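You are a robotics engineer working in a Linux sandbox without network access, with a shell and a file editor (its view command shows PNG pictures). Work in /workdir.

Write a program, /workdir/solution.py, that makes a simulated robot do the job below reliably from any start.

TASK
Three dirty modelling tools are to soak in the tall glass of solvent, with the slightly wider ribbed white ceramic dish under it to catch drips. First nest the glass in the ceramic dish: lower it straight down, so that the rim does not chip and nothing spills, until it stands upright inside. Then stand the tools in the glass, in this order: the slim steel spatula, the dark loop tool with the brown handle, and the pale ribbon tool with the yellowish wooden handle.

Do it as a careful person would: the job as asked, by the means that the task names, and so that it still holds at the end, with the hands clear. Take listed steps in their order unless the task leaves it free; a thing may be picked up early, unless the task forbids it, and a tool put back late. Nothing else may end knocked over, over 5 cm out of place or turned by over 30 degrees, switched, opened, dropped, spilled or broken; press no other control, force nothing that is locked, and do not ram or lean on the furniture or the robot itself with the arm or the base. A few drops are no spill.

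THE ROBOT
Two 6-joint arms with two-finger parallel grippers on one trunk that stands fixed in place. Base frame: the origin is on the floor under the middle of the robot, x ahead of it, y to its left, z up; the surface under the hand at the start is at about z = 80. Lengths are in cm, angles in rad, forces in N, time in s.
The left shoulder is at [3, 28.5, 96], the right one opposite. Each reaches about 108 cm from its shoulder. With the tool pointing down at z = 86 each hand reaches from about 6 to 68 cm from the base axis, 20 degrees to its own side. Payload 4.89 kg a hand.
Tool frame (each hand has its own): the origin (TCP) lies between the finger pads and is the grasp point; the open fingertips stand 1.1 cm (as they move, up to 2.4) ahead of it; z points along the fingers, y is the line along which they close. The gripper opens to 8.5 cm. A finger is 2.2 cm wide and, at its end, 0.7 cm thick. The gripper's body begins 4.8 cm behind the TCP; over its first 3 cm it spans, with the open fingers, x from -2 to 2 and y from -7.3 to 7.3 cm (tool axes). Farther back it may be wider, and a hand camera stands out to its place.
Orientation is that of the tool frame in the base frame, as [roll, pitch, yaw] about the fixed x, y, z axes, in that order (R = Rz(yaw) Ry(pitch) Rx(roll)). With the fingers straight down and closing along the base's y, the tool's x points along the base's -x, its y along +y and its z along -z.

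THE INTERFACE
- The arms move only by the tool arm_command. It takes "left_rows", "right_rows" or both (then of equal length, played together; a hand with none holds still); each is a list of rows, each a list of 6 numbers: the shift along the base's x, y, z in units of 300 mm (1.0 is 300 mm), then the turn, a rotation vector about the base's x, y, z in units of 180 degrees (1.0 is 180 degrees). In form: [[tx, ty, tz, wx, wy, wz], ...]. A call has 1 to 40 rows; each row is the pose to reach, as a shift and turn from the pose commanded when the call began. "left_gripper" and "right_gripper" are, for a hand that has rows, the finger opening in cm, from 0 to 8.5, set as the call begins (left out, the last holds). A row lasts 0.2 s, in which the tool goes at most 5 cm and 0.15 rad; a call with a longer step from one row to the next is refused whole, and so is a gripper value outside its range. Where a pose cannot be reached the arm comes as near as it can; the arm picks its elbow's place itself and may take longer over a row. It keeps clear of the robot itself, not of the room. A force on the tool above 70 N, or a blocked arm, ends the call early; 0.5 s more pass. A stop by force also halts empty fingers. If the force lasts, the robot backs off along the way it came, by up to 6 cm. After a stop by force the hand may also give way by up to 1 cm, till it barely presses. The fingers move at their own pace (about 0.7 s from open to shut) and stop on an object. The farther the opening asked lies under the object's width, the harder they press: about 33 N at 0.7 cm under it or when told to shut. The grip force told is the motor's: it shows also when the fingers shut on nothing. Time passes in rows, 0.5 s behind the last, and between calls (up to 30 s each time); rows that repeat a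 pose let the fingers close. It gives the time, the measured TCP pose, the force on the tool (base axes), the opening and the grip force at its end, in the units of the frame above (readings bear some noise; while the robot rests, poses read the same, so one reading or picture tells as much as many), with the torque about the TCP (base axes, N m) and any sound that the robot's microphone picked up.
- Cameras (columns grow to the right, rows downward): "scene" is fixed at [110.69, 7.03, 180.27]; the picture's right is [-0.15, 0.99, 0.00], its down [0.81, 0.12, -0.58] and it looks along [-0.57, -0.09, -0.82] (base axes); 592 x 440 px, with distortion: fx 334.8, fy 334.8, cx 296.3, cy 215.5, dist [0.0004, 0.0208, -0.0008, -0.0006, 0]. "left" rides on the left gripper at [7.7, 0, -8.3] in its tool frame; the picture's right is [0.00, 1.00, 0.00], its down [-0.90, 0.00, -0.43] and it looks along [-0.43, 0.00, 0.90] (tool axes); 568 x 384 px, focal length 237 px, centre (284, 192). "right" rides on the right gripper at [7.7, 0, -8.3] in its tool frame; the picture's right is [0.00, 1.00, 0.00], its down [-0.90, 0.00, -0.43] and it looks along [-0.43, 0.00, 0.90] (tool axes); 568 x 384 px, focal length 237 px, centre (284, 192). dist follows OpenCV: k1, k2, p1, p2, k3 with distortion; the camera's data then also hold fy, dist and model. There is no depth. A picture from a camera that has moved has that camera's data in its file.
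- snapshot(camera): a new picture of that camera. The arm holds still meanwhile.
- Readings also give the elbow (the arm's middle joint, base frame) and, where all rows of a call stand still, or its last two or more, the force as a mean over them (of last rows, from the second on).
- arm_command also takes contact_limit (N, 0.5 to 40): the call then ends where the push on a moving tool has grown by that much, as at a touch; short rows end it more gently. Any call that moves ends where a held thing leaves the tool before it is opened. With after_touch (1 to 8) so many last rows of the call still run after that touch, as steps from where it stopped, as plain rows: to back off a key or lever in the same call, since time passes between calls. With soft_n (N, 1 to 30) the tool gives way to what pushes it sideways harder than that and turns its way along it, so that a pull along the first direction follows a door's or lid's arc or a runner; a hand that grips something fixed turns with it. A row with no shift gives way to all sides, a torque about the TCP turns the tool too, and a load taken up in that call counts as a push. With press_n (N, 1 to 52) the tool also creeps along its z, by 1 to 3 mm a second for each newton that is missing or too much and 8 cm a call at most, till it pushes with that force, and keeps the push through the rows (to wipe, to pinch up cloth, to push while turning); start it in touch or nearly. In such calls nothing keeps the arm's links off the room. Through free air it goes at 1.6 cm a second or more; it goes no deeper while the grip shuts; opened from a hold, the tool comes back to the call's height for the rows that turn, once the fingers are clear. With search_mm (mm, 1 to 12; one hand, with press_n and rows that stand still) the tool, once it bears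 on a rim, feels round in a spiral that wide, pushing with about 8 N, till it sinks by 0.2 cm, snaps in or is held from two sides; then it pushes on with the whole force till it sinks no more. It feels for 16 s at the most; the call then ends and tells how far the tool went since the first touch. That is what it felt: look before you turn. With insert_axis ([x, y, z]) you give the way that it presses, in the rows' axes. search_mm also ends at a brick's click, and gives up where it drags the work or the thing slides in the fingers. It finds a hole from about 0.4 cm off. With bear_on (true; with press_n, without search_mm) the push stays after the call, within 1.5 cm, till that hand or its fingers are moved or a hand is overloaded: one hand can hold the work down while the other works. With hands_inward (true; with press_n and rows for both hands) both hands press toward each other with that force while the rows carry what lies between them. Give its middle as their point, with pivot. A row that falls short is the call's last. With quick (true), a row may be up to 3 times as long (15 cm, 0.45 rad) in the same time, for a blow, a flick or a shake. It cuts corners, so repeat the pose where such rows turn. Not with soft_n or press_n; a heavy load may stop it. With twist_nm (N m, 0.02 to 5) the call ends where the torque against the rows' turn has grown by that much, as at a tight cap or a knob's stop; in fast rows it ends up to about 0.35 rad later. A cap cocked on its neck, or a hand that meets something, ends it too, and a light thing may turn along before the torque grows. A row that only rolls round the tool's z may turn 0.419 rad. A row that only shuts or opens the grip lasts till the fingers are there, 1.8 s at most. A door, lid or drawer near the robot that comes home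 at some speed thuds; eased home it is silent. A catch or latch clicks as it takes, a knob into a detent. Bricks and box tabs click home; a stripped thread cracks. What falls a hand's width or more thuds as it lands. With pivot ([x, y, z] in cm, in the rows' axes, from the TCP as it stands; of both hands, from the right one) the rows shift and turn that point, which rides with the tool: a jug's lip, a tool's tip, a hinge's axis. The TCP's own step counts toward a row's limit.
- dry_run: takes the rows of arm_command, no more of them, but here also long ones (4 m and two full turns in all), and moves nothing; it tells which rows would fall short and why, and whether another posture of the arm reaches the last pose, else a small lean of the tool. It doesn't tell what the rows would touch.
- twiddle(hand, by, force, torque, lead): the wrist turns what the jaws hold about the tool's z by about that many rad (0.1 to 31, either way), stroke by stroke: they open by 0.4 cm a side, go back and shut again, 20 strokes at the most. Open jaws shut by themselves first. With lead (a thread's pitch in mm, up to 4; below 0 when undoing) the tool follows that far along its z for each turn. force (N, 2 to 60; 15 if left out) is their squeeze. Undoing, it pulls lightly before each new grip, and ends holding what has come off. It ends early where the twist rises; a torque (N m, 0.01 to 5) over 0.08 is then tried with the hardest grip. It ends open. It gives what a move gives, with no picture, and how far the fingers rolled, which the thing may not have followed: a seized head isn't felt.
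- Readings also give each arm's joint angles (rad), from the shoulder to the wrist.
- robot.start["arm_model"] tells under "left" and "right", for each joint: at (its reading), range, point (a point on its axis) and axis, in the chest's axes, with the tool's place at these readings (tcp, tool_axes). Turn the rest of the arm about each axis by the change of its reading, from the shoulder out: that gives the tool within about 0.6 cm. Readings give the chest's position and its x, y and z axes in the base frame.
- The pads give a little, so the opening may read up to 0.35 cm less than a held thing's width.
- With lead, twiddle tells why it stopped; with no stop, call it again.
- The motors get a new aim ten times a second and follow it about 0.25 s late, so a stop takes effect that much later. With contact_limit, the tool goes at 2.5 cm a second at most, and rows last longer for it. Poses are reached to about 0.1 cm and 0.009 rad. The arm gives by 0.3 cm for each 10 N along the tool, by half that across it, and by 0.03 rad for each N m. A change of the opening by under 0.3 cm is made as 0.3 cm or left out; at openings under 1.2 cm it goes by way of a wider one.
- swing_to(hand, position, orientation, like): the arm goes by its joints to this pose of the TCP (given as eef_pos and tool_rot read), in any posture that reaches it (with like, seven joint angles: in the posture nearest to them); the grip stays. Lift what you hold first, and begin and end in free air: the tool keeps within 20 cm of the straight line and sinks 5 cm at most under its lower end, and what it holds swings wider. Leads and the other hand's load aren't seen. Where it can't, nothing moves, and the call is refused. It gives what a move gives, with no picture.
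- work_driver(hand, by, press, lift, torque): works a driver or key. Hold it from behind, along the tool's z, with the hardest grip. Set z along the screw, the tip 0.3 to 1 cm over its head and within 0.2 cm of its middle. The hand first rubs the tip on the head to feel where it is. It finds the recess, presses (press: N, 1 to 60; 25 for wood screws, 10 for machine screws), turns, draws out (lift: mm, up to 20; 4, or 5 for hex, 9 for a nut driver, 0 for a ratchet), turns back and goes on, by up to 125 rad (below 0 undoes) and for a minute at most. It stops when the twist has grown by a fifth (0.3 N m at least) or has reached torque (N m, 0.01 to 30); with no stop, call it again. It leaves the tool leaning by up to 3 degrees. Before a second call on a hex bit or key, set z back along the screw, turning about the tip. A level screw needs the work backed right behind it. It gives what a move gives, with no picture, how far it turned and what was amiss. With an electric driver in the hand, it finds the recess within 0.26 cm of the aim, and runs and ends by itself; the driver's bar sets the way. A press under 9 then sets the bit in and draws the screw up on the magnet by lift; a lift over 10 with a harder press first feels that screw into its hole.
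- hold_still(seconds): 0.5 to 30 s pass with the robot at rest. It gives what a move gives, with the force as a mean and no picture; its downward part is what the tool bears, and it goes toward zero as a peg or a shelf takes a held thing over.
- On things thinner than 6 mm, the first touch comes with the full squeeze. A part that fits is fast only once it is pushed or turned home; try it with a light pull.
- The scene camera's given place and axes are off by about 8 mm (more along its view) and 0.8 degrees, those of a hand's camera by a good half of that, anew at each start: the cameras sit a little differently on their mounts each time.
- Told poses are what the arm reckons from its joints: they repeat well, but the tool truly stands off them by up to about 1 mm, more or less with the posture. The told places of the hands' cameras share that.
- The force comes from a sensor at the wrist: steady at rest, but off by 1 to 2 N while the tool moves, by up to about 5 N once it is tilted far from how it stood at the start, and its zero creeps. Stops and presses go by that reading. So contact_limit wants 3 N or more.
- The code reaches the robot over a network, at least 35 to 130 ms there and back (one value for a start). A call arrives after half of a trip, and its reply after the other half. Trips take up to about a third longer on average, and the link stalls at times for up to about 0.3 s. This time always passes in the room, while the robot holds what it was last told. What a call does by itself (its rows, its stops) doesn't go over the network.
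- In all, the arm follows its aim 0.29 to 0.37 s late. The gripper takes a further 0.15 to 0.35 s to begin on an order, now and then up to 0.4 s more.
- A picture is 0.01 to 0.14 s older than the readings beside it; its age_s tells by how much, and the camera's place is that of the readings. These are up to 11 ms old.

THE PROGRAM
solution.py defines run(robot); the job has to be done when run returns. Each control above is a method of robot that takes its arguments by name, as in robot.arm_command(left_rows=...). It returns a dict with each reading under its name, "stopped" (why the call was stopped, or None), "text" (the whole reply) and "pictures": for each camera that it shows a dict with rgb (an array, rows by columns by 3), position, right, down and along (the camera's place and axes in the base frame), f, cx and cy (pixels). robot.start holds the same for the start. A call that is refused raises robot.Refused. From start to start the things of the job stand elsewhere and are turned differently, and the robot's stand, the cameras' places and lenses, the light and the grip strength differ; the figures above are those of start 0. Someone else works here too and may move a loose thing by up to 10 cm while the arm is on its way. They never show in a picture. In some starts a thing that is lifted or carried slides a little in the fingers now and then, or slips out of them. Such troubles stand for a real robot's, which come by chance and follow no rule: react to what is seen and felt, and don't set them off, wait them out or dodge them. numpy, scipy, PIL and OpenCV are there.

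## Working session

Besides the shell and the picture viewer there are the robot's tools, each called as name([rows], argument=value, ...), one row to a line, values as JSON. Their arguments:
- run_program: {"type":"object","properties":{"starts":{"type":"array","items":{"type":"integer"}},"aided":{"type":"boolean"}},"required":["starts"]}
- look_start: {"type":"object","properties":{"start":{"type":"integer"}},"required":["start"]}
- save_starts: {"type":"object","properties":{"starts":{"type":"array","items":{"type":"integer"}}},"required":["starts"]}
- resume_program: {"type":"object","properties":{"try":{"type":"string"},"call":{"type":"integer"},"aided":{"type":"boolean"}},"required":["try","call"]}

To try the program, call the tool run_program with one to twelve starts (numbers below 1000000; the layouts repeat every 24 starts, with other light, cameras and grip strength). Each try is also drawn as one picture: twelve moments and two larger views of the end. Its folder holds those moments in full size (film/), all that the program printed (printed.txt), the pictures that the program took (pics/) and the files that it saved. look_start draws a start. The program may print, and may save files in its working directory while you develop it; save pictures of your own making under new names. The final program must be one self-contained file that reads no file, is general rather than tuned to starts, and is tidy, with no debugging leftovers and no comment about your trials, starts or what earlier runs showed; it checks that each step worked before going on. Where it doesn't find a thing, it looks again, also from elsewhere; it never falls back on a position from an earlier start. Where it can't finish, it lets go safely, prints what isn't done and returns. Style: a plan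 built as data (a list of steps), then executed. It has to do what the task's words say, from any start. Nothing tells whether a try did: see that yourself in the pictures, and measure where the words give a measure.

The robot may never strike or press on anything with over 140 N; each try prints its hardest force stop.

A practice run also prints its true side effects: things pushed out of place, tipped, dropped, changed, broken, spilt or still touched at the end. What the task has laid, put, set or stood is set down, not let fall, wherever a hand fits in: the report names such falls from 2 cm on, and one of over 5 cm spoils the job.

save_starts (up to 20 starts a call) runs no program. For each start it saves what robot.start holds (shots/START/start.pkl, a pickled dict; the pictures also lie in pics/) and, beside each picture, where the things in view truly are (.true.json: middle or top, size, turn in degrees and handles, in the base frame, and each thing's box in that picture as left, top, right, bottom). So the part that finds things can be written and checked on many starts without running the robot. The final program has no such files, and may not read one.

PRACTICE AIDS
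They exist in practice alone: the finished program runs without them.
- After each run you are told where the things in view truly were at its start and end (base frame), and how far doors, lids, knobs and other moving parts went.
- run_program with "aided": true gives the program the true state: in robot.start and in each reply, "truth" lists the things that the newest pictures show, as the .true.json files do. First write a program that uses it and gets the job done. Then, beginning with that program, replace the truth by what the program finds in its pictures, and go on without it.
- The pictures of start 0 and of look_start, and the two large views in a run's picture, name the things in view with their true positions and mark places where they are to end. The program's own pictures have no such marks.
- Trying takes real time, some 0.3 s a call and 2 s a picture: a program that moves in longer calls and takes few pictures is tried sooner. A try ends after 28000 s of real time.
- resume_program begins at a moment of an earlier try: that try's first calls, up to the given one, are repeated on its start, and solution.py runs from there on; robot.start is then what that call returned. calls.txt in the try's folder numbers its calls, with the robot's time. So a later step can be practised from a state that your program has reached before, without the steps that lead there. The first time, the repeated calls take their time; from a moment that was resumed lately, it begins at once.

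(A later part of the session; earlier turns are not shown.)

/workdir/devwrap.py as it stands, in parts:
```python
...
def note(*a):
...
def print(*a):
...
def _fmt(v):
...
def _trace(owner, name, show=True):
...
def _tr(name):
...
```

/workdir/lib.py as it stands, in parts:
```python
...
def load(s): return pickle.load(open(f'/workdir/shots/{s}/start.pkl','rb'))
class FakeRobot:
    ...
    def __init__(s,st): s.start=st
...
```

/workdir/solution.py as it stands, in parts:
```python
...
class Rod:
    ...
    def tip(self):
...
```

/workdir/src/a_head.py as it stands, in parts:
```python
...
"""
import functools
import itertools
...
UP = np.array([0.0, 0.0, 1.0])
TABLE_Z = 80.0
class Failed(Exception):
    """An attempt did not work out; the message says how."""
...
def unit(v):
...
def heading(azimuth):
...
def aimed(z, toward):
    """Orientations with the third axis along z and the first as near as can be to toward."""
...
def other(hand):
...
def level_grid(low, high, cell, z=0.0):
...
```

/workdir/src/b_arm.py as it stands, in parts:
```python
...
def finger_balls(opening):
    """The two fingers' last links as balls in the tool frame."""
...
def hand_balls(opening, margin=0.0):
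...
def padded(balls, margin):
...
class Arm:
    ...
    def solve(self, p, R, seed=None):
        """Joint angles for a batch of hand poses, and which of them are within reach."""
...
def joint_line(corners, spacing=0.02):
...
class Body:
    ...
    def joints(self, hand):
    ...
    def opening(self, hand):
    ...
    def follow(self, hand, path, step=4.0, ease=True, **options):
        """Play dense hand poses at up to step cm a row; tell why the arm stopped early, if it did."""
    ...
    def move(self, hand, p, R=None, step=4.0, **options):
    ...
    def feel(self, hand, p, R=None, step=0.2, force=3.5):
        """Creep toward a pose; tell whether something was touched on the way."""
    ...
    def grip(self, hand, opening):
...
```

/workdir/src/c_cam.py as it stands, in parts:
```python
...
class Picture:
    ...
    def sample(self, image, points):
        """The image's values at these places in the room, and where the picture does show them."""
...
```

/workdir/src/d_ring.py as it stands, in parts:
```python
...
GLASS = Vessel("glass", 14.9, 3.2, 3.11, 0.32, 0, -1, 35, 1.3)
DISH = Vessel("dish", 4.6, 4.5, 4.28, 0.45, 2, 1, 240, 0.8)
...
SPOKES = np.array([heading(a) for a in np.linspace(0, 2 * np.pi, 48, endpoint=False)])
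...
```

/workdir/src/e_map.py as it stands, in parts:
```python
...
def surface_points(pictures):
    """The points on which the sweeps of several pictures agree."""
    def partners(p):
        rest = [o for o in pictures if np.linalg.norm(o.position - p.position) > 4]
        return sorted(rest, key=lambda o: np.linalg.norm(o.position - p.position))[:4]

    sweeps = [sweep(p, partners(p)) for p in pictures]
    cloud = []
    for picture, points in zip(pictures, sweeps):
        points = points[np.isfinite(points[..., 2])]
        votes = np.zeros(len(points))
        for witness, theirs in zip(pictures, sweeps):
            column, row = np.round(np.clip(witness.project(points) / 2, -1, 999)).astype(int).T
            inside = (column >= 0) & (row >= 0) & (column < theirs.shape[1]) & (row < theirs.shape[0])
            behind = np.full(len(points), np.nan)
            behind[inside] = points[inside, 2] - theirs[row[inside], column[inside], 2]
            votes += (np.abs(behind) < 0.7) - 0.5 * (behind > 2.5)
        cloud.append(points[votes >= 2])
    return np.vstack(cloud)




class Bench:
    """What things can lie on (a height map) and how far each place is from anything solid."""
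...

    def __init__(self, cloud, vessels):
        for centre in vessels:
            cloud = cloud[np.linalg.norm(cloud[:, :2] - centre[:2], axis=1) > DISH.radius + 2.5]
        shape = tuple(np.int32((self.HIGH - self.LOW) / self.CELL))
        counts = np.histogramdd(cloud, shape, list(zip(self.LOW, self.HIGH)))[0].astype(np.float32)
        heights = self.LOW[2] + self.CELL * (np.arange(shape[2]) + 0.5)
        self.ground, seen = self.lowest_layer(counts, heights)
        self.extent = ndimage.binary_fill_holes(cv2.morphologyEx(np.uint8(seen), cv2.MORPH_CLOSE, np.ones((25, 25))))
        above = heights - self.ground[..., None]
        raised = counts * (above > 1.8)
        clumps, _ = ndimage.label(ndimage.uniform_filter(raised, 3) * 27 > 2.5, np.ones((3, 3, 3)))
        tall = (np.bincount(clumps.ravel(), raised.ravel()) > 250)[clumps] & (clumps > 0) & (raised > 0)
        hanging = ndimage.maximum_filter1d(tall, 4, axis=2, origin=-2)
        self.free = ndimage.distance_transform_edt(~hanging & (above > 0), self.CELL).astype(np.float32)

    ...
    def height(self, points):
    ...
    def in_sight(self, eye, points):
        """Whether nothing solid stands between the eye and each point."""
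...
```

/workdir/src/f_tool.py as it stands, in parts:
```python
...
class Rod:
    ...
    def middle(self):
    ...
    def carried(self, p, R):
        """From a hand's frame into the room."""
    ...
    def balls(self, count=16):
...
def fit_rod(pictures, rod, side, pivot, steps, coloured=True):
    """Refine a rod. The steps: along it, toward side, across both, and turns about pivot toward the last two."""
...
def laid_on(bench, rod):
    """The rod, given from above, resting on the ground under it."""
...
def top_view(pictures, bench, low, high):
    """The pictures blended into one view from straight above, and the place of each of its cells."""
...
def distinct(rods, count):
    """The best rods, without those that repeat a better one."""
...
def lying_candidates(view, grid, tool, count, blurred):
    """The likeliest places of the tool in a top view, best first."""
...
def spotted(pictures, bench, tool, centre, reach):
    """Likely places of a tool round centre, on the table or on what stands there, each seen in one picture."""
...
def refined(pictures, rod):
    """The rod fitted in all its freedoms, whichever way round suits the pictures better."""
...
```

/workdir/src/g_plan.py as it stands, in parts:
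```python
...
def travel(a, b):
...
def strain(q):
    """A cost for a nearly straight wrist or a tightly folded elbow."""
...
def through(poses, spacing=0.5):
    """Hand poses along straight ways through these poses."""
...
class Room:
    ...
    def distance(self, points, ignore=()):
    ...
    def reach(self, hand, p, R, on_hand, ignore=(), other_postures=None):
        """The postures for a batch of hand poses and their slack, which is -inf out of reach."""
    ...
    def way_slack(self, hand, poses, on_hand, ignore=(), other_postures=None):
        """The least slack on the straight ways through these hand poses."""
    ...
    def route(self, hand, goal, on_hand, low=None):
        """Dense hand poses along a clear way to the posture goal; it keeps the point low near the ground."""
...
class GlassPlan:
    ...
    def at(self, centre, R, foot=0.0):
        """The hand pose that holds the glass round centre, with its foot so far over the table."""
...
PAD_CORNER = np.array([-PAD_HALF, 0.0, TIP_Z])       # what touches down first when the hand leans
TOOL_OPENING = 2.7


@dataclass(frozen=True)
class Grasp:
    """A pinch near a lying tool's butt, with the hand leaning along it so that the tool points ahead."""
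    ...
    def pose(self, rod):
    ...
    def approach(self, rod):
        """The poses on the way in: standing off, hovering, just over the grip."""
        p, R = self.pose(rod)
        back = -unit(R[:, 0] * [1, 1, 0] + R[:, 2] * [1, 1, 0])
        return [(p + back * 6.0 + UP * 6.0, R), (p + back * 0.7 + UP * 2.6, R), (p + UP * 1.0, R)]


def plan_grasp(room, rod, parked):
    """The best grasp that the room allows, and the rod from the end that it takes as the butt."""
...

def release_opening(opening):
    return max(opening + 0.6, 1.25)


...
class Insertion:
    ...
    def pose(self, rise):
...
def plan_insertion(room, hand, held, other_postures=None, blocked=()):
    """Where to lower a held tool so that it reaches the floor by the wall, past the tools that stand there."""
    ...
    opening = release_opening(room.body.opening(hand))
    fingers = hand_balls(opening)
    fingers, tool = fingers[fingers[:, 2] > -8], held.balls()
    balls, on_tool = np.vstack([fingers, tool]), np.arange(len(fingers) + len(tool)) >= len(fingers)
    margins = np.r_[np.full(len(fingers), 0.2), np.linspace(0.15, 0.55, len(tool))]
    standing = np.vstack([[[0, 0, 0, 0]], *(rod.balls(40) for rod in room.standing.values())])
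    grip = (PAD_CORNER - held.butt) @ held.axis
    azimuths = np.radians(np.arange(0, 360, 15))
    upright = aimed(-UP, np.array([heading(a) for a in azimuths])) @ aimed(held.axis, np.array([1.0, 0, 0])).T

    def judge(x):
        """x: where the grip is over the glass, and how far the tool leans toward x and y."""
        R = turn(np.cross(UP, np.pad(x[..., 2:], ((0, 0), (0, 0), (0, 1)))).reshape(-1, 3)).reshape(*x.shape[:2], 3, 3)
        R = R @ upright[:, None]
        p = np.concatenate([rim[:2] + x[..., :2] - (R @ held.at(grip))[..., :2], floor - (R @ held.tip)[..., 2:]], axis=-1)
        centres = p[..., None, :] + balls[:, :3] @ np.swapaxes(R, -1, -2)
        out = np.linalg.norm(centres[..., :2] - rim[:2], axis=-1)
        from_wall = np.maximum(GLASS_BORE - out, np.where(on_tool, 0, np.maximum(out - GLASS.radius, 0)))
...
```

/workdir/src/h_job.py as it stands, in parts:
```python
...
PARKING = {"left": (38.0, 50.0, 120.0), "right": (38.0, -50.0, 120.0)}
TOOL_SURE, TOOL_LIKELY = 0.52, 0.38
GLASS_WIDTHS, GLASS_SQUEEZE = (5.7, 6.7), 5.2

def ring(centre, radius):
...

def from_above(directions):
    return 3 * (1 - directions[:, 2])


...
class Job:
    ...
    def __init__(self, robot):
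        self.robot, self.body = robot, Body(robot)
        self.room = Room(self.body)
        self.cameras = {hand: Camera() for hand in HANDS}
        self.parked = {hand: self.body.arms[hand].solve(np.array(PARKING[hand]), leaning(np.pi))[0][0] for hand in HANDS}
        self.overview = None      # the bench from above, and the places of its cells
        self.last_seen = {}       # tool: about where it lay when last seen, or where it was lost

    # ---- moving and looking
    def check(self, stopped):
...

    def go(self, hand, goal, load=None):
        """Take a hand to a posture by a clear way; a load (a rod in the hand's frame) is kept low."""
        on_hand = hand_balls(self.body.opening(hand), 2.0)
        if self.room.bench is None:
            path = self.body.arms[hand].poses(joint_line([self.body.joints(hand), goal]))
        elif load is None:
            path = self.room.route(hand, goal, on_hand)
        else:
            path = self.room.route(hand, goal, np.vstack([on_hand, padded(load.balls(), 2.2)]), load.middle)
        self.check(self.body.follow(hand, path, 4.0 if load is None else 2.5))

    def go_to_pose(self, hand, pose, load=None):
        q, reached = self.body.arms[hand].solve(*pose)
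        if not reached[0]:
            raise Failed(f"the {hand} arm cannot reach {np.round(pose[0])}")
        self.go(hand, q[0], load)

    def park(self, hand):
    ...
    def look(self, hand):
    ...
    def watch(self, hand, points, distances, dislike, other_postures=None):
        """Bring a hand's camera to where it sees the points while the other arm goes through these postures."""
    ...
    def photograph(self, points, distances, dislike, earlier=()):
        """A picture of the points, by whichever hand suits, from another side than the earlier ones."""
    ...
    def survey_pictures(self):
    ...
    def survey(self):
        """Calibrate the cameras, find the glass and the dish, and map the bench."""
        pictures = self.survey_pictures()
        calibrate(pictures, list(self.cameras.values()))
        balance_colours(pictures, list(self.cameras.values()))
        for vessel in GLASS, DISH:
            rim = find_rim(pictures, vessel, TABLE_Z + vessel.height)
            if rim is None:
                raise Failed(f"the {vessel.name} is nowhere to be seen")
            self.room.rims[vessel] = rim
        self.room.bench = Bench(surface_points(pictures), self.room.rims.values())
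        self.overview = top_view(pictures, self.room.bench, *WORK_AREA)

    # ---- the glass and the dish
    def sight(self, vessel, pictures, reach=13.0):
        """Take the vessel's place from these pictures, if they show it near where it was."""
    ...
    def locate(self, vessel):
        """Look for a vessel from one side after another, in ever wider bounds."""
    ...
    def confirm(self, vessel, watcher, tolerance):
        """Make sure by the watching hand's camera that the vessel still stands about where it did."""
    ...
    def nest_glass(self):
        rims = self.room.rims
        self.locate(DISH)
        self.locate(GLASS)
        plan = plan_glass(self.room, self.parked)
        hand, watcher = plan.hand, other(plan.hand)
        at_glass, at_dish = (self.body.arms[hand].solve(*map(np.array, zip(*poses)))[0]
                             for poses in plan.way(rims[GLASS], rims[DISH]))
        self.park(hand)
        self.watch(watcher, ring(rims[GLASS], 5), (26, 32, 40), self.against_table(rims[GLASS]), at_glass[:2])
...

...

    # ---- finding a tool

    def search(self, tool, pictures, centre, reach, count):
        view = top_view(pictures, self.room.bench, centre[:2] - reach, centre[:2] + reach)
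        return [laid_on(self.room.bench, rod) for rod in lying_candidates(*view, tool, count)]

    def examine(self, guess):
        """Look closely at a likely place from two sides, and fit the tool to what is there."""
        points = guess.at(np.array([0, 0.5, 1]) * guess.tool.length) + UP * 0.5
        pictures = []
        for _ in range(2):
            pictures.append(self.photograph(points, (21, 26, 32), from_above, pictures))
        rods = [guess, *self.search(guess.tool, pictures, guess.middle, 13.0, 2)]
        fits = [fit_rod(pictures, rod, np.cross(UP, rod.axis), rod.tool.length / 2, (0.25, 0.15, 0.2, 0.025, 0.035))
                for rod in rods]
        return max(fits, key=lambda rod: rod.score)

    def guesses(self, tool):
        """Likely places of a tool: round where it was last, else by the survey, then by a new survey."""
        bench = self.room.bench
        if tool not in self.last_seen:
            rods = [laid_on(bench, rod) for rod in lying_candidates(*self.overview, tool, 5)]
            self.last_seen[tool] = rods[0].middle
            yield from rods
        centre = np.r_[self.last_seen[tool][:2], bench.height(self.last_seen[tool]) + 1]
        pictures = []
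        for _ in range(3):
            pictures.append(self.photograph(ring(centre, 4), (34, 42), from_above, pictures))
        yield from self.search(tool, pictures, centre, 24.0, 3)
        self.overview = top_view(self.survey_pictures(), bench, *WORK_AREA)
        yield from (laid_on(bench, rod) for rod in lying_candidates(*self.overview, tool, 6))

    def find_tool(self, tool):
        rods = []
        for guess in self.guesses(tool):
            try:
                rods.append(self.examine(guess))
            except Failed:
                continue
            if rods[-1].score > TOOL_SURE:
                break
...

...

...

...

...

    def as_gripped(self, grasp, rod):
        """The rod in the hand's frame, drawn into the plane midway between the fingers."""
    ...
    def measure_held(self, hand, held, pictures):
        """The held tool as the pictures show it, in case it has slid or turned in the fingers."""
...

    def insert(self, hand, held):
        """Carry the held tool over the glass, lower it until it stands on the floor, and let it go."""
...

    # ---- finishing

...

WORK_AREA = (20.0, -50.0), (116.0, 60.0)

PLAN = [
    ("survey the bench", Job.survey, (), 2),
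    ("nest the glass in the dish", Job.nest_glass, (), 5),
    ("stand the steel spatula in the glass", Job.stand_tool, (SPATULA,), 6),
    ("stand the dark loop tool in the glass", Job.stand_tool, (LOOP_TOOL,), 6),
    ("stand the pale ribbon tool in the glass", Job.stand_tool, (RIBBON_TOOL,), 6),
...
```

```bash
cd /workdir && cat devwrap.py mk.sh lib.py t12.py collect.py; ls runs
```

```text
# ======== development wrapper (not part of the final program)
import pickle, time, traceback, builtins
np.set_printoptions(precision=2, suppress=True, linewidth=200)
_out = open('log.txt', 'w'); _log = []; _state = dict(job=None, stack=[], truth={}, t0=time.time())
def note(*a):
    j = _state['job']; _out.write('%5.0f %4.0f ' % (j.body.now['t'] if j else 0, time.time() - _state['t0']) + ' '.join(map(str, a)) + '\n'); _out.flush()
def print(*a):
    builtins.print(*a); note('PRINT', *a)
def _fmt(v):
    if isinstance(v, Rod): return 'Rod(%s butt %s tip %s %.2f)' % (v.tool.name[:6], v.butt, v.tip, v.score)
    if isinstance(v, (Tool, Vessel)): return v.name
    if isinstance(v, Insertion): return 'Ins(az %d tilt %d least %.2f)' % (np.degrees(np.arctan2(v.R[1, 0], v.R[0, 0])), np.degrees(np.arccos(-v.R[2, 2])), v.least)
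    if isinstance(v, Grasp): return 'Grasp(%s %.1f lean %d twist %d)' % (v.hand, v.grip, round(np.degrees(v.lean)), round(np.degrees(v.twist)))
    if isinstance(v, GlassPlan): return 'GP(%s %.1f az %d %d)' % (v.hand, v.height, *[np.degrees(np.arctan2(R[1, 0], R[0, 0])) for R in (v.pick, v.place)])
    if isinstance(v, (tuple, list)): return '(' + ', '.join(_fmt(x) for x in v) + ')'
    if isinstance(v, float): return '%.2f' % v
    if isinstance(v, np.ndarray) and v.size > 6: return '[..]'
    return str(v)
def _trace(owner, name, show=True):
    f = owner[name] if isinstance(owner, dict) else getattr(owner, name)
    def g(*a, **k):
        _state['stack'].append(name)
        try:
            r = f(*a, **k)
            if show: note(' ' * len(_state['stack']), name, [x.name for x in a if isinstance(x, (Tool, Vessel))] or '', '->', _fmt(r), show(a) if callable(show) else '')
            return r
        finally: _state['stack'].pop()
    owner.__setitem__(name, g) if isinstance(owner, dict) else setattr(owner, name, g)
def _tr(name):
    t = _state['truth'].get(name); return 'TRUE %s yaw %s tilt %s z %s' % (t['centre'], t['yaw'], t['tilt'], t['foot_top_z']) if t else ''
for _n in ('plan_glass', 'plan_grasp', 'plan_insertion', 'fit_rod', 'lying_candidates'): _trace(globals(), _n, _n not in ('fit_rod',) or True)
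for _n in ('survey_pictures', 'examine', 'find_tool', 'pick_up', 'insert', 'take_glass', 'carry_glass', 'locate', 'check_nested', 'search'):
    if hasattr(Job, _n): _trace(Job, _n, _n in ('examine', 'pick_up', 'insert'))
_trace(globals(), 'fit_rim', lambda a: [np.round(rim_score(p, a[1], a[2]), 2) for p in a[0]] if len(a) > 3 else ''); _trace(Job, 'held_rim'); _trace(Job, 'measure_held')
_trace(Job, 'sight', lambda a: (a[0].room.rims[a[1]], _tr('tall glass' if a[1] is GLASS else 'spirit dish')))
_trace(Job, 'check_standing', lambda a: _tr(a[1].tool.name))
_trace(Body, 'feel', lambda a: (a[0].pose(a[1])[0] - a[2], a[0].now[a[1] + '_ft_force'], a[0].opening(a[1])))
_trace(Body, 'grip')
_command = Body.command
def _cmd(self, hand, rows, **o):
    r = _command(self, hand, rows, **o); _state['calls'] = _state.get('calls', 0) + 1
    if r and 'as was asked' not in r: note('STOP call', _state['calls'], hand, r, self.pose(hand)[0], self.opening(hand), self.now.get('sound'))
    return r
Body.command = _cmd
_init = Job.__init__
def _new(self, robot):
    _init(self, robot); _state['job'] = self; snap = robot.snapshot
    class R:
        def snapshot(_, camera):
            x = snap(camera=camera); _state['calls'] = _state.get('calls', 0) + 1
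            d = dict(x['pictures'][camera]); d['rgb'] = cv2.imencode('.png', np.asarray(d['rgb']))[1]
            tag = 'survey' if 'survey_pictures' in _state['stack'] and self.room.bench is None else '/'.join(_state['stack'])
            _log.append(dict(tag=tag, cam=camera, pic=d, now={k: v for k, v in self.body.now.items() if k not in ('pictures', 'arm_model', 'text', 'truth')}, truth=x.get('truth')))
            if tag != 'survey': note('    pic', len(_log) - 1, 'call', _state['calls'], camera, tag, self.body.pose(camera)[0])
            for t in x.get('truth') or []:
                o = _state['truth'].get(t['name'])
                if o and not t['name'].startswith(('clay cr', 'clay pe', 'clay co')) and np.linalg.norm(np.subtract(o['centre'], t['centre'])) > .25: note('      MOVED', t['name'], t['centre'], t.get('yaw'), t.get('tilt'), t.get('foot_top_z'))
                _state['truth'][t['name']] = t
            return x
    self.robot = R()
Job.__init__ = _new
_run = run
def run(robot):
    try: _run(robot)
    except Exception: note(traceback.format_exc()); raise
    finally:
        j = _state['job']; pickle.dump(_log, open('log.pkl', 'wb'))
        pickle.dump({h: c.mount for h, c in j.cameras.items()}, open('mounts.pkl', 'wb'))
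        if j.room.bench: pickle.dump({k: (v.astype(np.float16) if k == 'free' else v) for k, v in j.room.bench.__dict__.items()}, open('bench.pkl', 'wb'))
cat src/*.py devwrap.py > solution.py
import glob,pickle
for _f in sorted(glob.glob('/workdir/src/*.py')): exec(compile(open(_f).read(),_f,'exec'))
np.set_printoptions(precision=2,suppress=True,linewidth=170)
def load(s): return pickle.load(open(f'/workdir/shots/{s}/start.pkl','rb'))
class FakeRobot:
    class Refused(Exception): pass
    def __init__(s,st): s.start=st
def robot_balls(arms,now):
    out=[]
    for h in HANDS:
        w=now[h+'_grip_width']
        c,r=arms[h].balls(np.array(now[h+'_joint angles'])[Arm.JOINTS],np.vstack([finger_balls(w),gripper_balls(w)])); out.append(np.column_stack([c[0],r]))
    return np.vstack(out)
def loadrun(path):
    L=pickle.load(open(path+'/log.pkl','rb')); st=load(0); arms={h:Arm(st,h) for h in HANDS}; mounts={h:Camera() for h in HANDS}
    P=[]
    for e in L:
        if e['cam']=='scene': continue
        p=Picture(mounts[e['cam']],e['pic'],robot_balls(arms,e['now'])); p.hand=e['cam']; p.tag=e['tag']; p.truth={t['name']:t for t in e.get('truth') or []}; p.now=e['now']; P.append(p)
    return P,mounts
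RUNS=['runs/005_start0']+['runs/006_start%d'%i for i in range(1,9)]
def bgr(p): return np.uint8(p.rgb[...,::-1]).copy()
from mont import mont
def getrun(run):
    P,m=loadrun(run); M=pickle.load(open('mounts.pkl','rb'))
    if run not in M:
        calibrate([p for p in P if p.tag=='survey'],list(m.values())); M[run]={h:v.mount.copy() for h,v in m.items()}; pickle.dump(M,open('mounts.pkl','wb'))
    for h in m: m[h].mount[:]=M[run][h]
    balance_colours([p for p in P if p.tag=='survey'],list(m.values()))
    for p in P: p.free=p.clear_of(p.robot_balls,0.3)
    return P
def truth0(run):
    s=int(run.split('start')[1])%24; d={}
    import json
    for c in ('left','right','scene'):
        for t in json.load(open(f'shots/{s}/pics/000_{c}.true.json'))['things']: d[t['name']]=t
    return d
def topview(cloud,k=4,lo=(10,-70),hi=(120,70)):
    n=((hi[0]-lo[0])*2,(hi[1]-lo[1])*2); H=np.full(n,np.nan); ij=np.int32((cloud[:,:2]-lo)*2); ok=(ij>=0).all(1)&(ij<n).all(1)
    o=np.argsort(cloud[ok,2]); H[tuple(ij[ok][o].T)]=cloud[ok,2][o]
    return colour(H,k)
def colour(H,k):
    v=np.uint8(np.interp(np.nan_to_num(H),[79,81,85,88,112],[0,40,80,190,255])); im=cv2.applyColorMap(v,cv2.COLORMAP_TURBO); im[np.isnan(H)]=255
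    return cv2.resize(im,None,fx=k/2,fy=k/2,interpolation=cv2.INTER_NEAREST)
SURV=['runs/011_start%d'%i for i in (0,1,11,12,13,14)]
import os
def getcloud(run,P):
    f=run+'/cloud.npy'
    if not os.path.exists(f): np.save(f,surface_points([p for p in P if p.tag=='survey']))
    return np.load(f)
def getbench(run,P):
    T=truth0(run); return Bench(getcloud(run,P),[np.array(T[n]['centre']) for n in('tall glass','spirit dish')])

def true_rod(run,name):
    sg,z0,sl,half={'steel spatula':(-1,85.78,0,7.85),'dark loop tool':(1,87.0,0,5.65),'pale ribbon tool':(1,86.65,-0.105,8.0)}[name]
    t=truth0(run)[name]; u=unit(heading(np.radians(t['yaw']+(1.0 if sg>0 else 0)))*sg+UP*sl); return np.array([*t['centre'][:2],z0])-half*u,u
def showtones(v):
    s=np.exp(np.clip(v[...,0],2,7)); g=(s*(1-v[...,1]+v[...,2]))/3; return np.uint8(np.clip(np.stack([g-v[...,2]*s,g,g+v[...,1]*s],-1),0,255))
def getlog(run,which=None):
    """pictures of a devwrap run, and its bench"""
    L=pickle.load(open(run+'/log.pkl','rb')); st=load(0); arms={h:Arm(st,h) for h in HANDS}; cams={h:Camera() for h in HANDS}
    for h,m in pickle.load(open(run+'/mounts.pkl','rb')).items(): cams[h].mount[:]=m
    P=[]
    for e in L:
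        d=dict(e['pic']); d['rgb']=cv2.imdecode(d['rgb'],cv2.IMREAD_UNCHANGED)
        p=Picture(cams[e['cam']],d,robot_balls(arms,e['now'])); p.hand=e['cam']; p.tag=e['tag']; p.truth={t['name']:t for t in e.get('truth') or []}; p.now=e['now']; P.append(p)
    balance_colours([p for p in P if p.tag=='survey'],list(cams.values()))
    b=Bench.__new__(Bench); b.__dict__=pickle.load(open(run+'/bench.pkl','rb')); b.free=b.free.astype(np.float32)
    return P,b
TOOLS={'steel spatula':SPATULA,'dark loop tool':LOOP_TOOL,'pale ribbon tool':RIBBON_TOOL}
COLL=['runs/014_start%d'%i for i in (2,3,5,9,12,14)]
def strip(p,butt,axis,length,k=20,w=2.5,m=2.5):
    side=unit(np.cross(axis,butt+axis*length/2-p.position))
    s,t=np.meshgrid(np.arange(-m,length+m,1/k),np.arange(-w,w,1/k))
    v,seen=p.sample(p.rgb/p.camera.cast.astype(np.float32),butt+s[...,None]*axis+t[...,None]*side)
    return np.uint8(np.clip(v[...,::-1],0,255)*(0.5+0.5*seen[...,None]))
def parts_of(pics,rod,coloured=True):
    global tool_score
    keep=tool_score; out=[]
    def spy(parts,ev): out.append(np.array(ev)[:,0]); return keep(parts,ev)
    tool_score=spy
    try: s=rod_scores(pics,rod.tool,rod.butt[None],rod.axis[None],coloured)[0]
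    finally: tool_score=keep
    return round(s,2),out[0]
import copyreg
def cached(run):
    f=run+'/P.pkl'
    if not os.path.exists(f):
        P,b=getlog(run)
        pickle.dump([(dict(p.__dict__,camera=None,rgb=np.uint8(p.rgb),grey=None),p.camera.cast) for p in P],open(f,'wb'))
    P=[]
    for d,cast in pickle.load(open(f,'rb')):
        p=Picture.__new__(Picture); p.__dict__=d; p.camera=Camera(); p.camera.cast=cast; p.rgb=np.float32(p.rgb); p.grey=p.rgb@np.float32([.3,.5,.2]); P.append(p)
    b=Bench.__new__(Bench); b.__dict__=pickle.load(open(run+'/bench.pkl','rb')); b.free=b.free.astype(np.float32)
    return P,b
from lib import *
import sys,time
for run in COLL[int(sys.argv[1])::2]:
    P,b=cached(run); v,g=top_view([p for p in P if p.tag=='survey'],b,*WORK_AREA)
    D=pickle.load(open('D.pkl','rb'))
    for name,tool in TOOLS.items():
        a,u=true_rod(run,name); t=time.time(); T=Rod(tool,a,u)
        istrue=lambda r: '*' if np.linalg.norm((r.middle-T.middle)[:2])<1.5 and (tool.two_ended or u@r.axis>0.9) else '~' if np.linalg.norm((r.at(3.5)-T.at(3.5))[:2])<1.5 else ''
        R=lying_candidates(v,g,tool,4,True)
        print('S',run[-7:],name[:5],' '.join('%s(%d,%d) %.2f'%(istrue(r),*r.middle[:2],r.score) for r in R),'%.0fs'%(time.time()-t))
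        o=[]; t=time.time()
        for _,_,true,sc,butt,axis,score,ix in [d for d in D if d[0]==run and d[1]==name][:4]:
            pics=[P[i] for i in ix]; c=butt+axis*tool.length/2
            r=max((refined(pics,r) for r in distinct(spotted(pics,b,tool,c,13.),2)),key=lambda r:r.score)
            o.append('%s(%d,%d) %.2f'%(istrue(r),*r.middle[:2],r.score))
        print('C',run[-7:],name[:5],' '.join(o),'%.0fs'%(time.time()-t))
if sys.argv[1]=='0':
    Q,b=cached('runs/013_start7'); pics=Q[46:49]; t=time.time()
    R=distinct(spotted(pics,b,SPATULA,np.array([44,-6,81.]),24.),3); print('R',[(r.butt,r.tip,round(r.score,2)) for r in R+[refined(pics,R[0])]],time.time()-t)

def _collect(job):
    out = []
    for tool, name in ((SPATULA, 'steel spatula'), (LOOP_TOOL, 'dark loop tool'), (RIBBON_TOOL, 'pale ribbon tool')):
        rods = [laid_on(job.room.bench, rod) for rod in lying_candidates(*job.overview, tool, 6)]
        t = _state['truth'][name]
        if all(np.linalg.norm(r.middle[:2] - t['centre'][:2]) > 2 for r in rods):
            u = heading(np.radians(t['yaw']))
            rods.append(laid_on(job.room.bench, Rod(tool, np.array(t['centre']) - u * tool.length / 2, u)))
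        for guess in rods:
            points = guess.at(np.array([0, 0.5, 1]) * guess.tool.length) + UP * 0.5
            pictures = []
            try:
                for _ in range(2):
                    pictures.append(job.photograph(points, (21, 26, 32), from_above, pictures))
            except Failed as e:
                note('failed', e); continue
            out.append((name, guess.butt, guess.axis, guess.score, [len(_log) - 2, len(_log) - 1]))
            pickle.dump(out, open('cands.pkl', 'wb'))
PLAN[1:] = [('collect', _collect, (), 1)]
003_start4
004_start0
005_start0
006_start1
006_start2
006_start3
006_start4
006_start5
006_start6
006_start7
006_start8
007_start7
008_start8
009_start3
010_start0
010_start1
010_start10
010_start2
010_start3
010_start9
011_start0
011_start1
011_start11
011_start12
011_start13
011_start14
012_start0
012_start7
013_start0
013_start7
014_start12
014_start14
014_start2
014_start3
014_start5
014_start9
```

```bash
cd /workdir && sed -n 20,65p src/g_plan.py; ls v | tail -30; ls runs/013_start7 runs/013_start7/film
```

```text
    return np.linalg.norm((a - b) * JOINT_TRAVEL, axis=-1)


def strain(q):
    """A cost for a nearly straight wrist or a tightly folded elbow."""
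    return 6 * np.maximum(0.65 - np.sin(q[..., 4]), 0) + 6 * np.maximum(q[..., 2] - 2.4, 0)


def through(poses, spacing=0.5):
    """Hand poses along straight ways through these poses."""
    legs = [straight(a, b, spacing) for a, b in zip(poses, poses[1:])]
    return np.vstack([leg[0] for leg in legs]), np.vstack([leg[1] for leg in legs])


class Room:
    """What is known of the things round the robot, and the ways past them."""

    def __init__(self, body):
        self.body = body
        self.bench = None
        self.rims = {}            # vessel: the centre of its rim
        self.standing = {}        # tool: its rod in the glass
        self.random = np.random.default_rng(0)

    def top_of(self, vessel):
        tools = [rod.butt[2] + 0.3 for rod in self.standing.values() if vessel is GLASS]
        return max([self.rims[vessel][2], *tools])

    def distance(self, points, ignore=()):
        distance = self.bench.distance(points)
        for vessel, rim in self.rims.items():
            if vessel not in ignore:
                out = np.linalg.norm(points[..., :2] - rim[:2], axis=-1) - vessel.radius
                up = points[..., 2] - self.top_of(vessel)
                outside = np.hypot(np.maximum(out, 0), np.maximum(up, 0))
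                distance = np.minimum(distance, outside + np.minimum(np.maximum(out, up), 0))
        return distance

    def rough_balls(self, hand, postures=None):
        """All the room an arm takes up in these postures, or as it stands."""
        centres, radii = self.body.arms[hand].balls(self.body.joints(hand) if postures is None else postures, ROUGH_HAND)
        return centres.reshape(-1, 3), np.tile(radii, len(centres))

    def slack(self, hand, q, on_hand, ignore=(), other_postures=None):
        """The least room to spare in each posture, with the balls on_hand riding along."""
        arm = self.body.arms[hand]
a.png
b.png
ext_0.png
ext_7.png
sc0.png
sc1.png
sc2.png
sc3.png
runs/013_start7:
P.pkl
bench.pkl
calls.txt
film
film.png
log.pkl
log.txt
mounts.pkl
pics
printed.txt
solution.py

runs/013_start7/film:
00_0s.png
01_22s.png
02_42s.png
03_61s.png
04_107s.png
05_131s.png
06_169s.png
07_199s.png
08_236s.png
09_287s.png
10_337s.png
11_394s.png
```

View /workdir/start0/pics/000_scene.png

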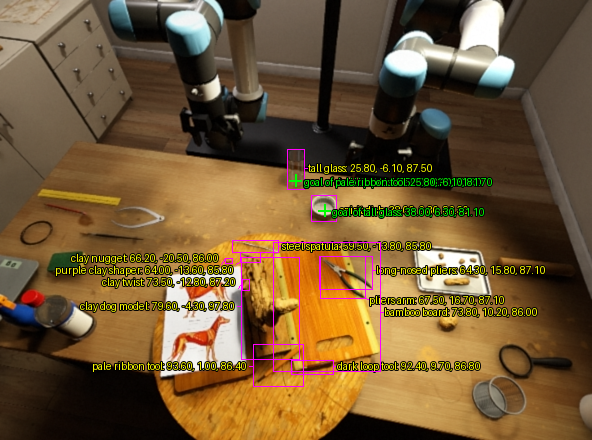

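```bash
cd /workdir && cp -r src src_ctx3 && python3 - <<'EOF'
import re
p='src/e_map.py'; s=open(p).read()
s=s.replace('''    return np.vstack(cloud)




class Bench''','''    return np.vstack(cloud)


class Bench''')
s=s.replace('''    def __init__(self, cloud, vessels):
        for centre in vessels:
            cloud = cloud[np.linalg.norm(cloud[:, :2] - centre[:2], axis=1) > DISH.radius + 2.5]
''','''    def __init__(self, cloud):
''')
open(p,'w').write(s)

p='src/g_plan.py'; s=open(p).read()
s=s.replace('''def release_opening(opening):''','''def holding(held, directions, camera_sides):
    """Hand orientations that point a held tool in these directions, with the camera toward these sides."""
    return aimed(directions, camera_sides) @ aimed(held.axis, np.array([1.0, 0, 0])).T


def plan_laying(room, hand, held, other_postures, onward):
    """The hand pose that lays a held tool on the bare table near the glass, on the way to the posture onward."""
    spots = level_grid(*BARE_TABLE, 3.0, TABLE_Z + held.tool.parts[0].radius).reshape(-1, 1, 3)
    spots, axes = (part.reshape(-1, 3) for part in np.broadcast_arrays(spots, SPOKES[::2]))
    line = spots[:, None] + np.linspace(-0.5, 0.5, 7)[:, None] * held.tool.length * axes[:, None]
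    around = line[:, :, None] + 4.0 * SPOKES[::6]
    free = ((room.bench.height(around) < TABLE_Z + 0.3) & (around[..., 0] > TABLE_EDGE + 4)).all(axis=(1, 2))
    free &= room.distance(line + UP * 4).min(axis=1) > 3.7
    spots, R = spots[free], holding(held, axes[free], UP)
    costs = np.linalg.norm((spots - room.rims[GLASS])[:, :2], axis=1) / 8
    near = np.argsort(costs)[:600]
    p, R, costs = spots[near] - R[near] @ held.middle, R[near], costs[near]
    q, slack = room.reach(hand, p + UP * LOW_CARRY, R, hand_balls(TOOL_OPENING, 2.5), (), other_postures)
    costs += strain(q) + (travel(q, room.body.joints(hand)) + 1.5 * travel(q, onward)) / 40
    on_hand = hand_balls(TOOL_OPENING, 0.3)[len(finger_balls(0)):]
    for i in np.argsort(np.where(slack > 0, costs, np.inf))[:min(40, np.sum(slack > 0))]:
        if room.way_slack(hand, [(p[i] + UP * 6, R[i]), (p[i], R[i])], on_hand, (), other_postures) > 0:
            return p[i], R[i]
    raise Failed(f"found no free place on the table for the {held.tool.name}")


def release_opening(opening):''')
s=s.replace('''    upright = aimed(-UP, np.array([heading(a) for a in azimuths])) @ aimed(held.axis, np.array([1.0, 0, 0])).T
''','''    upright = holding(held, -UP, np.array([heading(a) for a in azimuths]))
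''')
s=s.replace('''TOOL_OPENING = 2.7
''','''TOOL_OPENING = 2.7
LOW_CARRY = 4.0
TABLE_EDGE = 21.0
BARE_TABLE = (29.0, -33.0), (52.0, 37.0)
''')
s=s.replace('''        return [(p + back * 6.0 + UP * 6.0, R), (p + back * 0.7 + UP * 2.6, R), (p + UP * 1.0, R)]''','''        return [(p + back * 6.0 + UP * 6.0, R), (p + back * 0.7 + UP * 2.6, R), (p + UP * 1.0, R)]''')
open(p,'w').write(s)

p='src/h_job.py'; s=open(p).read()
s=s.replace('''TOOL_SURE, TOOL_LIKELY = 0.52, 0.38
''','''WORK_AREA = (20.0, -50.0), (116.0, 60.0)
''')
s=s.replace('''WORK_AREA = (20.0, -50.0), (116.0, 60.0)

PLAN''','PLAN')
s=s.replace('''def from_above(directions):
    return 3 * (1 - directions[:, 2])
''','''def slanting(side):
    """A dislike for view directions that are not from above and from this side, where no shadow falls."""
    wish = unit(unit(side * [1, 1, 0]) + 1.6 * UP)
    return lambda directions: 2.5 * np.linalg.norm(directions - wish, axis=1) + 4 * np.abs(directions[:, 2] - wish[2])
''')
s=s.replace('''        self.overview = None      # the bench from above, and the places of its cells
        self.last_seen = {}       # tool: about where it lay when last seen, or where it was lost
''','''        self.surveyed = []        # the survey's pictures
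        self.cloud = None         # the surface points that they show
        self.last_seen = {}       # tool: its rod where it lay when last seen, or where it was lost
''')
s=s.replace('''    def go(self, hand, goal, load=None):
        """Take a hand to a posture by a clear way; a load (a rod in the hand's frame) is kept low."""
''','''    def go(self, hand, goal, load=None, low=False):
        """Take a hand to a posture by a clear way; a load (a rod in the hand's frame) may be kept low."""
''')
s=s.replace('''            path = self.room.route(hand, goal, np.vstack([on_hand, padded(load.balls(), 2.2)]), load.middle)
''','''            on_hand = np.vstack([on_hand, padded(load.balls(), 2.2)])
            path = self.room.route(hand, goal, on_hand, load.middle if low else None)
''')
s=s.replace('''    def go_to_pose(self, hand, pose, load=None):''','''    def go_to_pose(self, hand, pose, load=None, low=False):''')
s=s.replace('''        self.go(hand, q[0], load)''','''        self.go(hand, q[0], load, low)''')
s=s.replace('''        self.room.bench = Bench(surface_points(pictures), self.room.rims.values())
        self.overview = top_view(pictures, self.room.bench, *WORK_AREA)
''','''        self.surveyed, self.cloud = pictures, surface_points(pictures)
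        self.map_bench()

    def map_bench(self):
        """Map the bench without the glass and the dish, whose places are kept apart."""
        for rim in self.room.rims.values():
            self.cloud = self.cloud[np.linalg.norm(self.cloud[:, :2] - rim[:2], axis=1) > DISH.radius + 2.5]
        self.room.bench = Bench(self.cloud)
''')
s=s.replace('''        self.locate(GLASS)
        plan = plan_glass''','''        self.locate(GLASS)
        self.map_bench()
        plan = plan_glass''')
a=s.index('    # ---- finding a tool'); b=s.index('    def as_gripped')
s=s[:a]+'''    # ---- finding a tool

    def look_round(self, points, distances, sides):
        """Pictures of the points from above and from each of these sides, as far as they can be had."""
        pictures = []
        for side in sides:
            with contextlib.suppress(Failed):
                pictures.append(self.photograph(points, distances, slanting(side), pictures))
        return pictures

    def examine(self, guess):
        """Look closely at a likely place from three sides, and fit the tool to what is there or near by."""
        tool, side = guess.tool, np.cross(UP, guess.axis)
        points = guess.at(np.array([0, 0.5, 1]) * tool.length) + UP * 0.5
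        pictures = self.look_round(points, (21, 26, 32), (side, -guess.axis, -side))
        if len(pictures) < 2:
            return replace(guess, score=0.0)
        rods = [guess, *distinct(spotted(pictures, self.room.bench, tool, guess.middle, 13.0), 3)]
        return max((refined(pictures, rod) for rod in rods), key=self.merit)

    def merit(self, rod):
        """How sure a match is; 1 is sure enough. It counts for more where the survey showed nothing like it."""
        nearest = sorted(self.surveyed, key=lambda picture: np.linalg.norm(picture.position - rod.middle))
        showing = [picture for picture in nearest if picture.sample(picture.grey, rod.at(np.arange(12)))[1].all()
                   and self.room.bench.in_sight(picture.position, rod.middle[None] + UP).all()][:4]
        before = fit_rod(showing, rod, np.cross(UP, rod.axis), 4.0, (0, 0.1, 0, 0, 0)).score if showing else rod.score
        return (rod.score + 0.8 * max(0.0, 0.7 * rod.score - before)) / rod.tool.sure

    def guesses(self, tool):
        """Likely places of a tool: where it was last and round there, then by the survey, then by a new one."""
        def overview(pictures, count):
            view = top_view(pictures, bench, *WORK_AREA)
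            return [laid_on(bench, rod) for rod in lying_candidates(*view, tool, count, True)]

        bench = self.room.bench
        if tool not in self.last_seen:
            self.last_seen[tool] = overview(self.surveyed, 1)[0]
        last = laid_on(bench, self.last_seen[tool])
        yield last
        pictures = self.look_round(ring(last.middle + UP * 3, 4), (34, 42), SPOKES[::16])
        rods = distinct(spotted(pictures, bench, tool, last.middle, 24.0), 8)
        yield from sorted(rods, key=self.merit, reverse=True)[:3]
        yield from overview(self.surveyed, 3)
        yield from sorted(overview(self.survey_pictures(), 12), key=self.merit, reverse=True)[:4]

    def find_tool(self, tool):
        for guess in self.guesses(tool):
            rod = self.examine(guess)
            merit = self.merit(rod)
            if merit > 0.75 and (merit < 1 or np.linalg.norm(rod.middle - guess.middle) > 4):
                rod = self.examine(rod)
            if self.merit(rod) >= 1:
                self.last_seen[tool] = rod
                return rod
        raise Failed(f"the {tool.name} is nowhere to be seen")

    # ---- standing a tool in the glass

    def stand_tool(self, tool):
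        grasp, rod = plan_grasp(self.room, self.find_tool(tool), self.parked)
        hand, watcher = grasp.hand, other(grasp.hand)
        self.park(watcher)
        held = self.pick_up(grasp, rod)
        try:
            self.carry_tool(hand, held)
            rod = self.insert(hand, held)
        except Failed:
            if self.holds(hand, tool):
                self.lay_down(hand, held)
            else:
                self.last_seen[tool] = held.carried(*self.body.pose(hand))
            raise
        self.check_standing(rod, [self.look(hand), self.look(watcher)])

    def holds(self, hand, tool):
        return tool.widths[0] < self.body.opening(hand) < tool.widths[1]

    def pick_up(self, grasp, rod):
        """Close in on a lying tool, looking again at each stage; give the tool as the hand then holds it."""
        hand, tool = grasp.hand, rod.tool
        self.go_to_pose(hand, grasp.approach(rod)[0])
        self.body.grip(hand, TOOL_OPENING + 6 * abs(grasp.twist))
        try:
            for stage in 1, 2:
                rod = fit_rod([self.look(hand)], rod, np.cross(UP, rod.axis), grasp.grip, (0.15, 0.15, 0, 0.02, 0))
                if rod.score < 0.5 * tool.sure:
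                    raise Failed(f"the {tool.name} is no longer where it was")
                if self.body.feel(hand, *grasp.approach(rod)[stage], step=0.45) and stage == 1:
                    raise Failed(f"the hand met something on its way to the {tool.name}")
            self.body.feel(hand, grasp.pose(rod)[0] - UP * 1.2, step=0.12)
            self.body.grip(hand, 0.0)
            if not self.holds(hand, tool):
                raise Failed(f"the fingers did not close on the {tool.name}")
        except Failed:
            self.body.grip(hand, TOOL_OPENING)
            self.body.follow(hand, through([self.body.pose(hand), *grasp.approach(rod)[1::-1]]), 1.5)
            raise
        return self.as_gripped(grasp, rod)

'''+s[b:]
a=s.index('    def insert(self'); b=s.index('    # ---- finishing')
s=s[:a]+'''    def carry_tool(self, hand, held):
        """Lift the tool, bring it low to the table by the glass, and raise it over the glass in the other hand's view."""
        watcher, room = other(hand), self.room
        p, R = self.body.pose(hand)
        self.check(self.body.move(hand, p + UP * LOW_CARRY, step=1.0))
        plan = plan_insertion(room, hand, held, self.parked[watcher])
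        postures = self.body.arms[hand].solve(plan.p + np.outer([0, plan.hover], UP), [plan.R] * 2)[0]
        p, R = plan_laying(room, hand, held, self.parked[watcher], postures[1])
        self.go_to_pose(hand, (p + UP * LOW_CARRY, R), held, low=True)
        rim, side = room.rims[GLASS], plan.R[:, 1]
        self.watch(watcher, np.vstack([ring(rim, 3), rim - UP * 12, rim + UP * 13]), (25, 30, 36),
                   lambda d: 3 * np.abs(d[:, 2] - 0.55) - 2 * np.abs(d @ side),
                   np.vstack([postures, joint_line([self.body.joints(hand), postures[1]], 0.4)]))
        self.go_to_pose(hand, plan.pose(plan.hover), held)

    def insert(self, hand, held):
        """Lower the held tool into the glass until it stands on the floor, and let it go."""
        watcher, room, tool = other(hand), self.room, held.tool
        blocked = []
        for _ in range(4):
            pictures = [self.look(hand), self.look(watcher)]
            if not self.holds(hand, tool):
                raise Failed(f"the {tool.name} has slipped out of the hand")
            held = self.measure_held(hand, held, pictures)
            if not self.sight(GLASS, pictures):
                self.confirm(GLASS, watcher, 13.0)
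            plan = plan_insertion(room, hand, held, None, blocked)
            self.go_to_pose(hand, plan.pose(plan.hover), held)
            lowest = max(plan.least, -1.2)
            if not self.body.feel(hand, *plan.pose(max(lowest, 0) + 1.5), step=0.45):
                self.body.feel(hand, *plan.pose(lowest), step=0.12)
            rod = held.carried(*self.body.pose(hand))
            self.look(hand), self.look(watcher)  #DEV
            if not self.holds(hand, tool) or self.body.pose(hand)[0][2] - plan.p[2] < max(lowest + 0.5, 1.7):
                self.body.grip(hand, release_opening(self.body.opening(hand)))
                self.check(self.body.move(hand, *plan.pose(plan.hover - 4), step=1.0))
                return rod
            blocked.append(rod.tip)
            self.check(self.body.move(hand, *plan.pose(plan.hover), step=1.0))
        raise Failed(f"the {tool.name} does not go down into the glass")

    def check_standing(self, rod, pictures):
        """Find the released tool in the glass, and keep its place for the tools that follow."""
        rim = self.room.rims[GLASS]
        rod = replace(rod, butt=rod.butt - UP * (rod.tip[2] - rim[2] + GLASS.height - GLASS.floor))
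        self.room.standing[rod.tool] = rod
        pictures = self.look_round(np.vstack([ring(rim, 3), rim - UP * 13]), (24, 30), SPOKES[::16])
        rod = fit_rod(pictures, rod, heading(0), rod.tool.length, (0, 0.4, 0.4, 0.06, 0.06), coloured=False)
        self.room.standing[rod.tool] = rod

    def lay_down(self, hand, held):
        """Put a held tool down on the bare table, or else on whatever is under it, and let it go."""
        with contextlib.suppress(Failed):
            self.park(other(hand))
            p, R = plan_laying(self.room, hand, held, None, self.body.joints(hand))
            self.go_to_pose(hand, (p + UP * LOW_CARRY, R), held, low=True)
        if self.holds(hand, held.tool):
            self.body.feel(hand, np.r_[self.body.pose(hand)[0][:2], TABLE_Z], step=0.25)
        self.last_seen[held.tool] = held.carried(*self.body.pose(hand))
        self.body.grip(hand, TOOL_OPENING)
        self.body.move(hand, self.body.pose(hand)[0] + UP * 6, step=1.5)

'''+s[b:]
open(p,'w').write(s)
p='src/a_head.py'; s=open(p).read()
s=s.replace('import functools','import contextlib\nimport functools')
open(p,'w').write(s)
p='devwrap.py'; s=open(p).read()
s=s.replace("_trace(globals(), _n, _n not in ('fit_rod',) or True)","_trace(globals(), _n, _n != 'lying_candidates' and (_n != 'fit_rod' or (lambda a: '')))")
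s=s.replace("if show: note(","if show and not (name == 'fit_rod' and ('merit' in _state['stack'] or 'examine' in _state['stack'])): note(")
s=s.replace("for _n in ('survey_pictures', 'examine', 'find_tool', 'pick_up', 'insert', 'take_glass', 'carry_glass', 'locate', 'check_nested', 'search'):\n    if hasattr(Job, _n): _trace(Job, _n, _n in ('examine', 'pick_up', 'insert'))",
"for _n in ('survey_pictures', 'find_tool', 'pick_up', 'insert', 'take_glass', 'carry_glass', 'locate', 'check_nested', 'merit', 'carry_tool', 'lay_down'):\n    if hasattr(Job, _n): _trace(Job, _n, _n in ('pick_up', 'insert', 'carry_tool', 'lay_down'))\n_trace(Job, 'examine', lambda a: ('guess', _fmt(a[1]), _tr(a[1].tool.name)))\n_trace(globals(), 'plan_laying')")
s=s.replace("_trace(Job, 'check_standing', lambda a: _tr(a[1].tool.name))","_trace(Job, 'check_standing', lambda a: (_fmt(a[0].room.standing.get(a[1].tool)), _tr(a[1].tool.name)))")
open(p,'w').write(s)
EOF
grep -n "Bench(" lib.py; python3 - <<'EOF'
import json,glob
for s in range(24):
    d={}
    for c in ('left','right','scene'):
        try:
            for t in json.load(open(f'/workdir/shots/{s}/pics/000_{c}.true.json'))['things']: d[t['name']]=t
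        except Exception as e: pass
    print(s,d['tall glass']['centre'][:2],d['spirit dish']['centre'][:2],d['steel spatula']['centre'][:2],d['steel spatula']['yaw'],d['dark loop tool']['yaw'],d['pale ribbon tool']['yaw'])
EOF
```

```text
52:    T=truth0(run); return Bench(getcloud(run,P),[np.array(T[n]['centre']) for n in('tall glass','spirit dish')])
0 [25.8, -6.1] [38.0, 6.3] [59.5, -13.8] -95.0 -69.0 -43.0
1 [29.1, -20.2] [27.1, 18.5] [59.5, -8.8] -95.0 -69.0 -43.0
2 [40.9, -9.6] [28.2, -19.2] [59.5, -13.8] -95.0 -69.0 -43.0
3 [27.4, -32.5] [26.4, 11.7] [59.5, -8.8] -95.0 -69.0 -43.0
4 [24.8, -22.3] [23.2, 5.1] [59.5, 1.2] -95.0 -69.0 -43.0
5 [30.9, -30.6] [31.8, 2.5] [59.5, -8.8] -95.0 -69.0 -43.0
6 [26.5, -5.3] [26.6, 7.0] [59.5, -8.8] -95.0 -69.0 -43.0
7 [31.1, -26.0] [33.5, -3.6] [59.5, -8.8] -95.0 -69.0 -43.0
8 [25.5, -37.0] [26.0, 5.2] [59.5, -8.8] -95.0 -69.0 -43.0
9 [40.1, -35.8] [34.6, -1.8] [59.5, -13.8] -95.0 -69.0 -43.0
10 [41.8, -26.1] [28.7, 16.6] [59.5, -8.8] -95.0 -69.0 -43.0
11 [26.8, -8.7] [44.3, -10.1] [59.5, -3.8] -95.0 -69.0 -43.0
12 [44.9, -7.5] [30.5, 24.2] [59.5, -13.8] -95.0 -69.0 -43.0
13 [36.3, -14.3] [35.4, 10.3] [59.5, -3.8] -95.0 -69.0 -43.0
14 [31.7, -3.1] [27.2, 22.7] [59.5, -8.8] -95.0 -69.0 -43.0
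15 [39.0, -7.9] [39.7, 19.6] [59.5, -3.8] -95.0 -69.0 -43.0
16 [40.4, -26.5] [35.4, 3.2] [59.5, -8.8] -95.0 -69.0 -43.0
17 [43.1, -18.3] [24.0, 24.8] [59.5, -13.8] -95.0 -69.0 -43.0
18 [33.8, -11.7] [44.6, 0.1] [59.5, -13.8] -95.0 -69.0 -43.0
19 [40.2, -33.3] [22.9, -17.1] [59.5, -13.8] -95.0 -69.0 -43.0
20 [38.6, -15.2] [39.5, 10.4] [59.5, -8.8] -95.0 -69.0 -43.0
21 [41.1, -32.9] [30.2, 3.1] [59.5, -8.8] -95.0 -69.0 -43.0
22 [36.8, -40.1] [26.8, 0.1] [59.5, -13.8] -95.0 -69.0 -43.0
23 [28.5, -0.3] [30.5, 29.6] [59.5, -3.8] -95.0 -69.0 -43.0
```

```bash
cd /workdir && sh mk.sh && python3 -c "import solution" && echo ok
```

```text
ok
```

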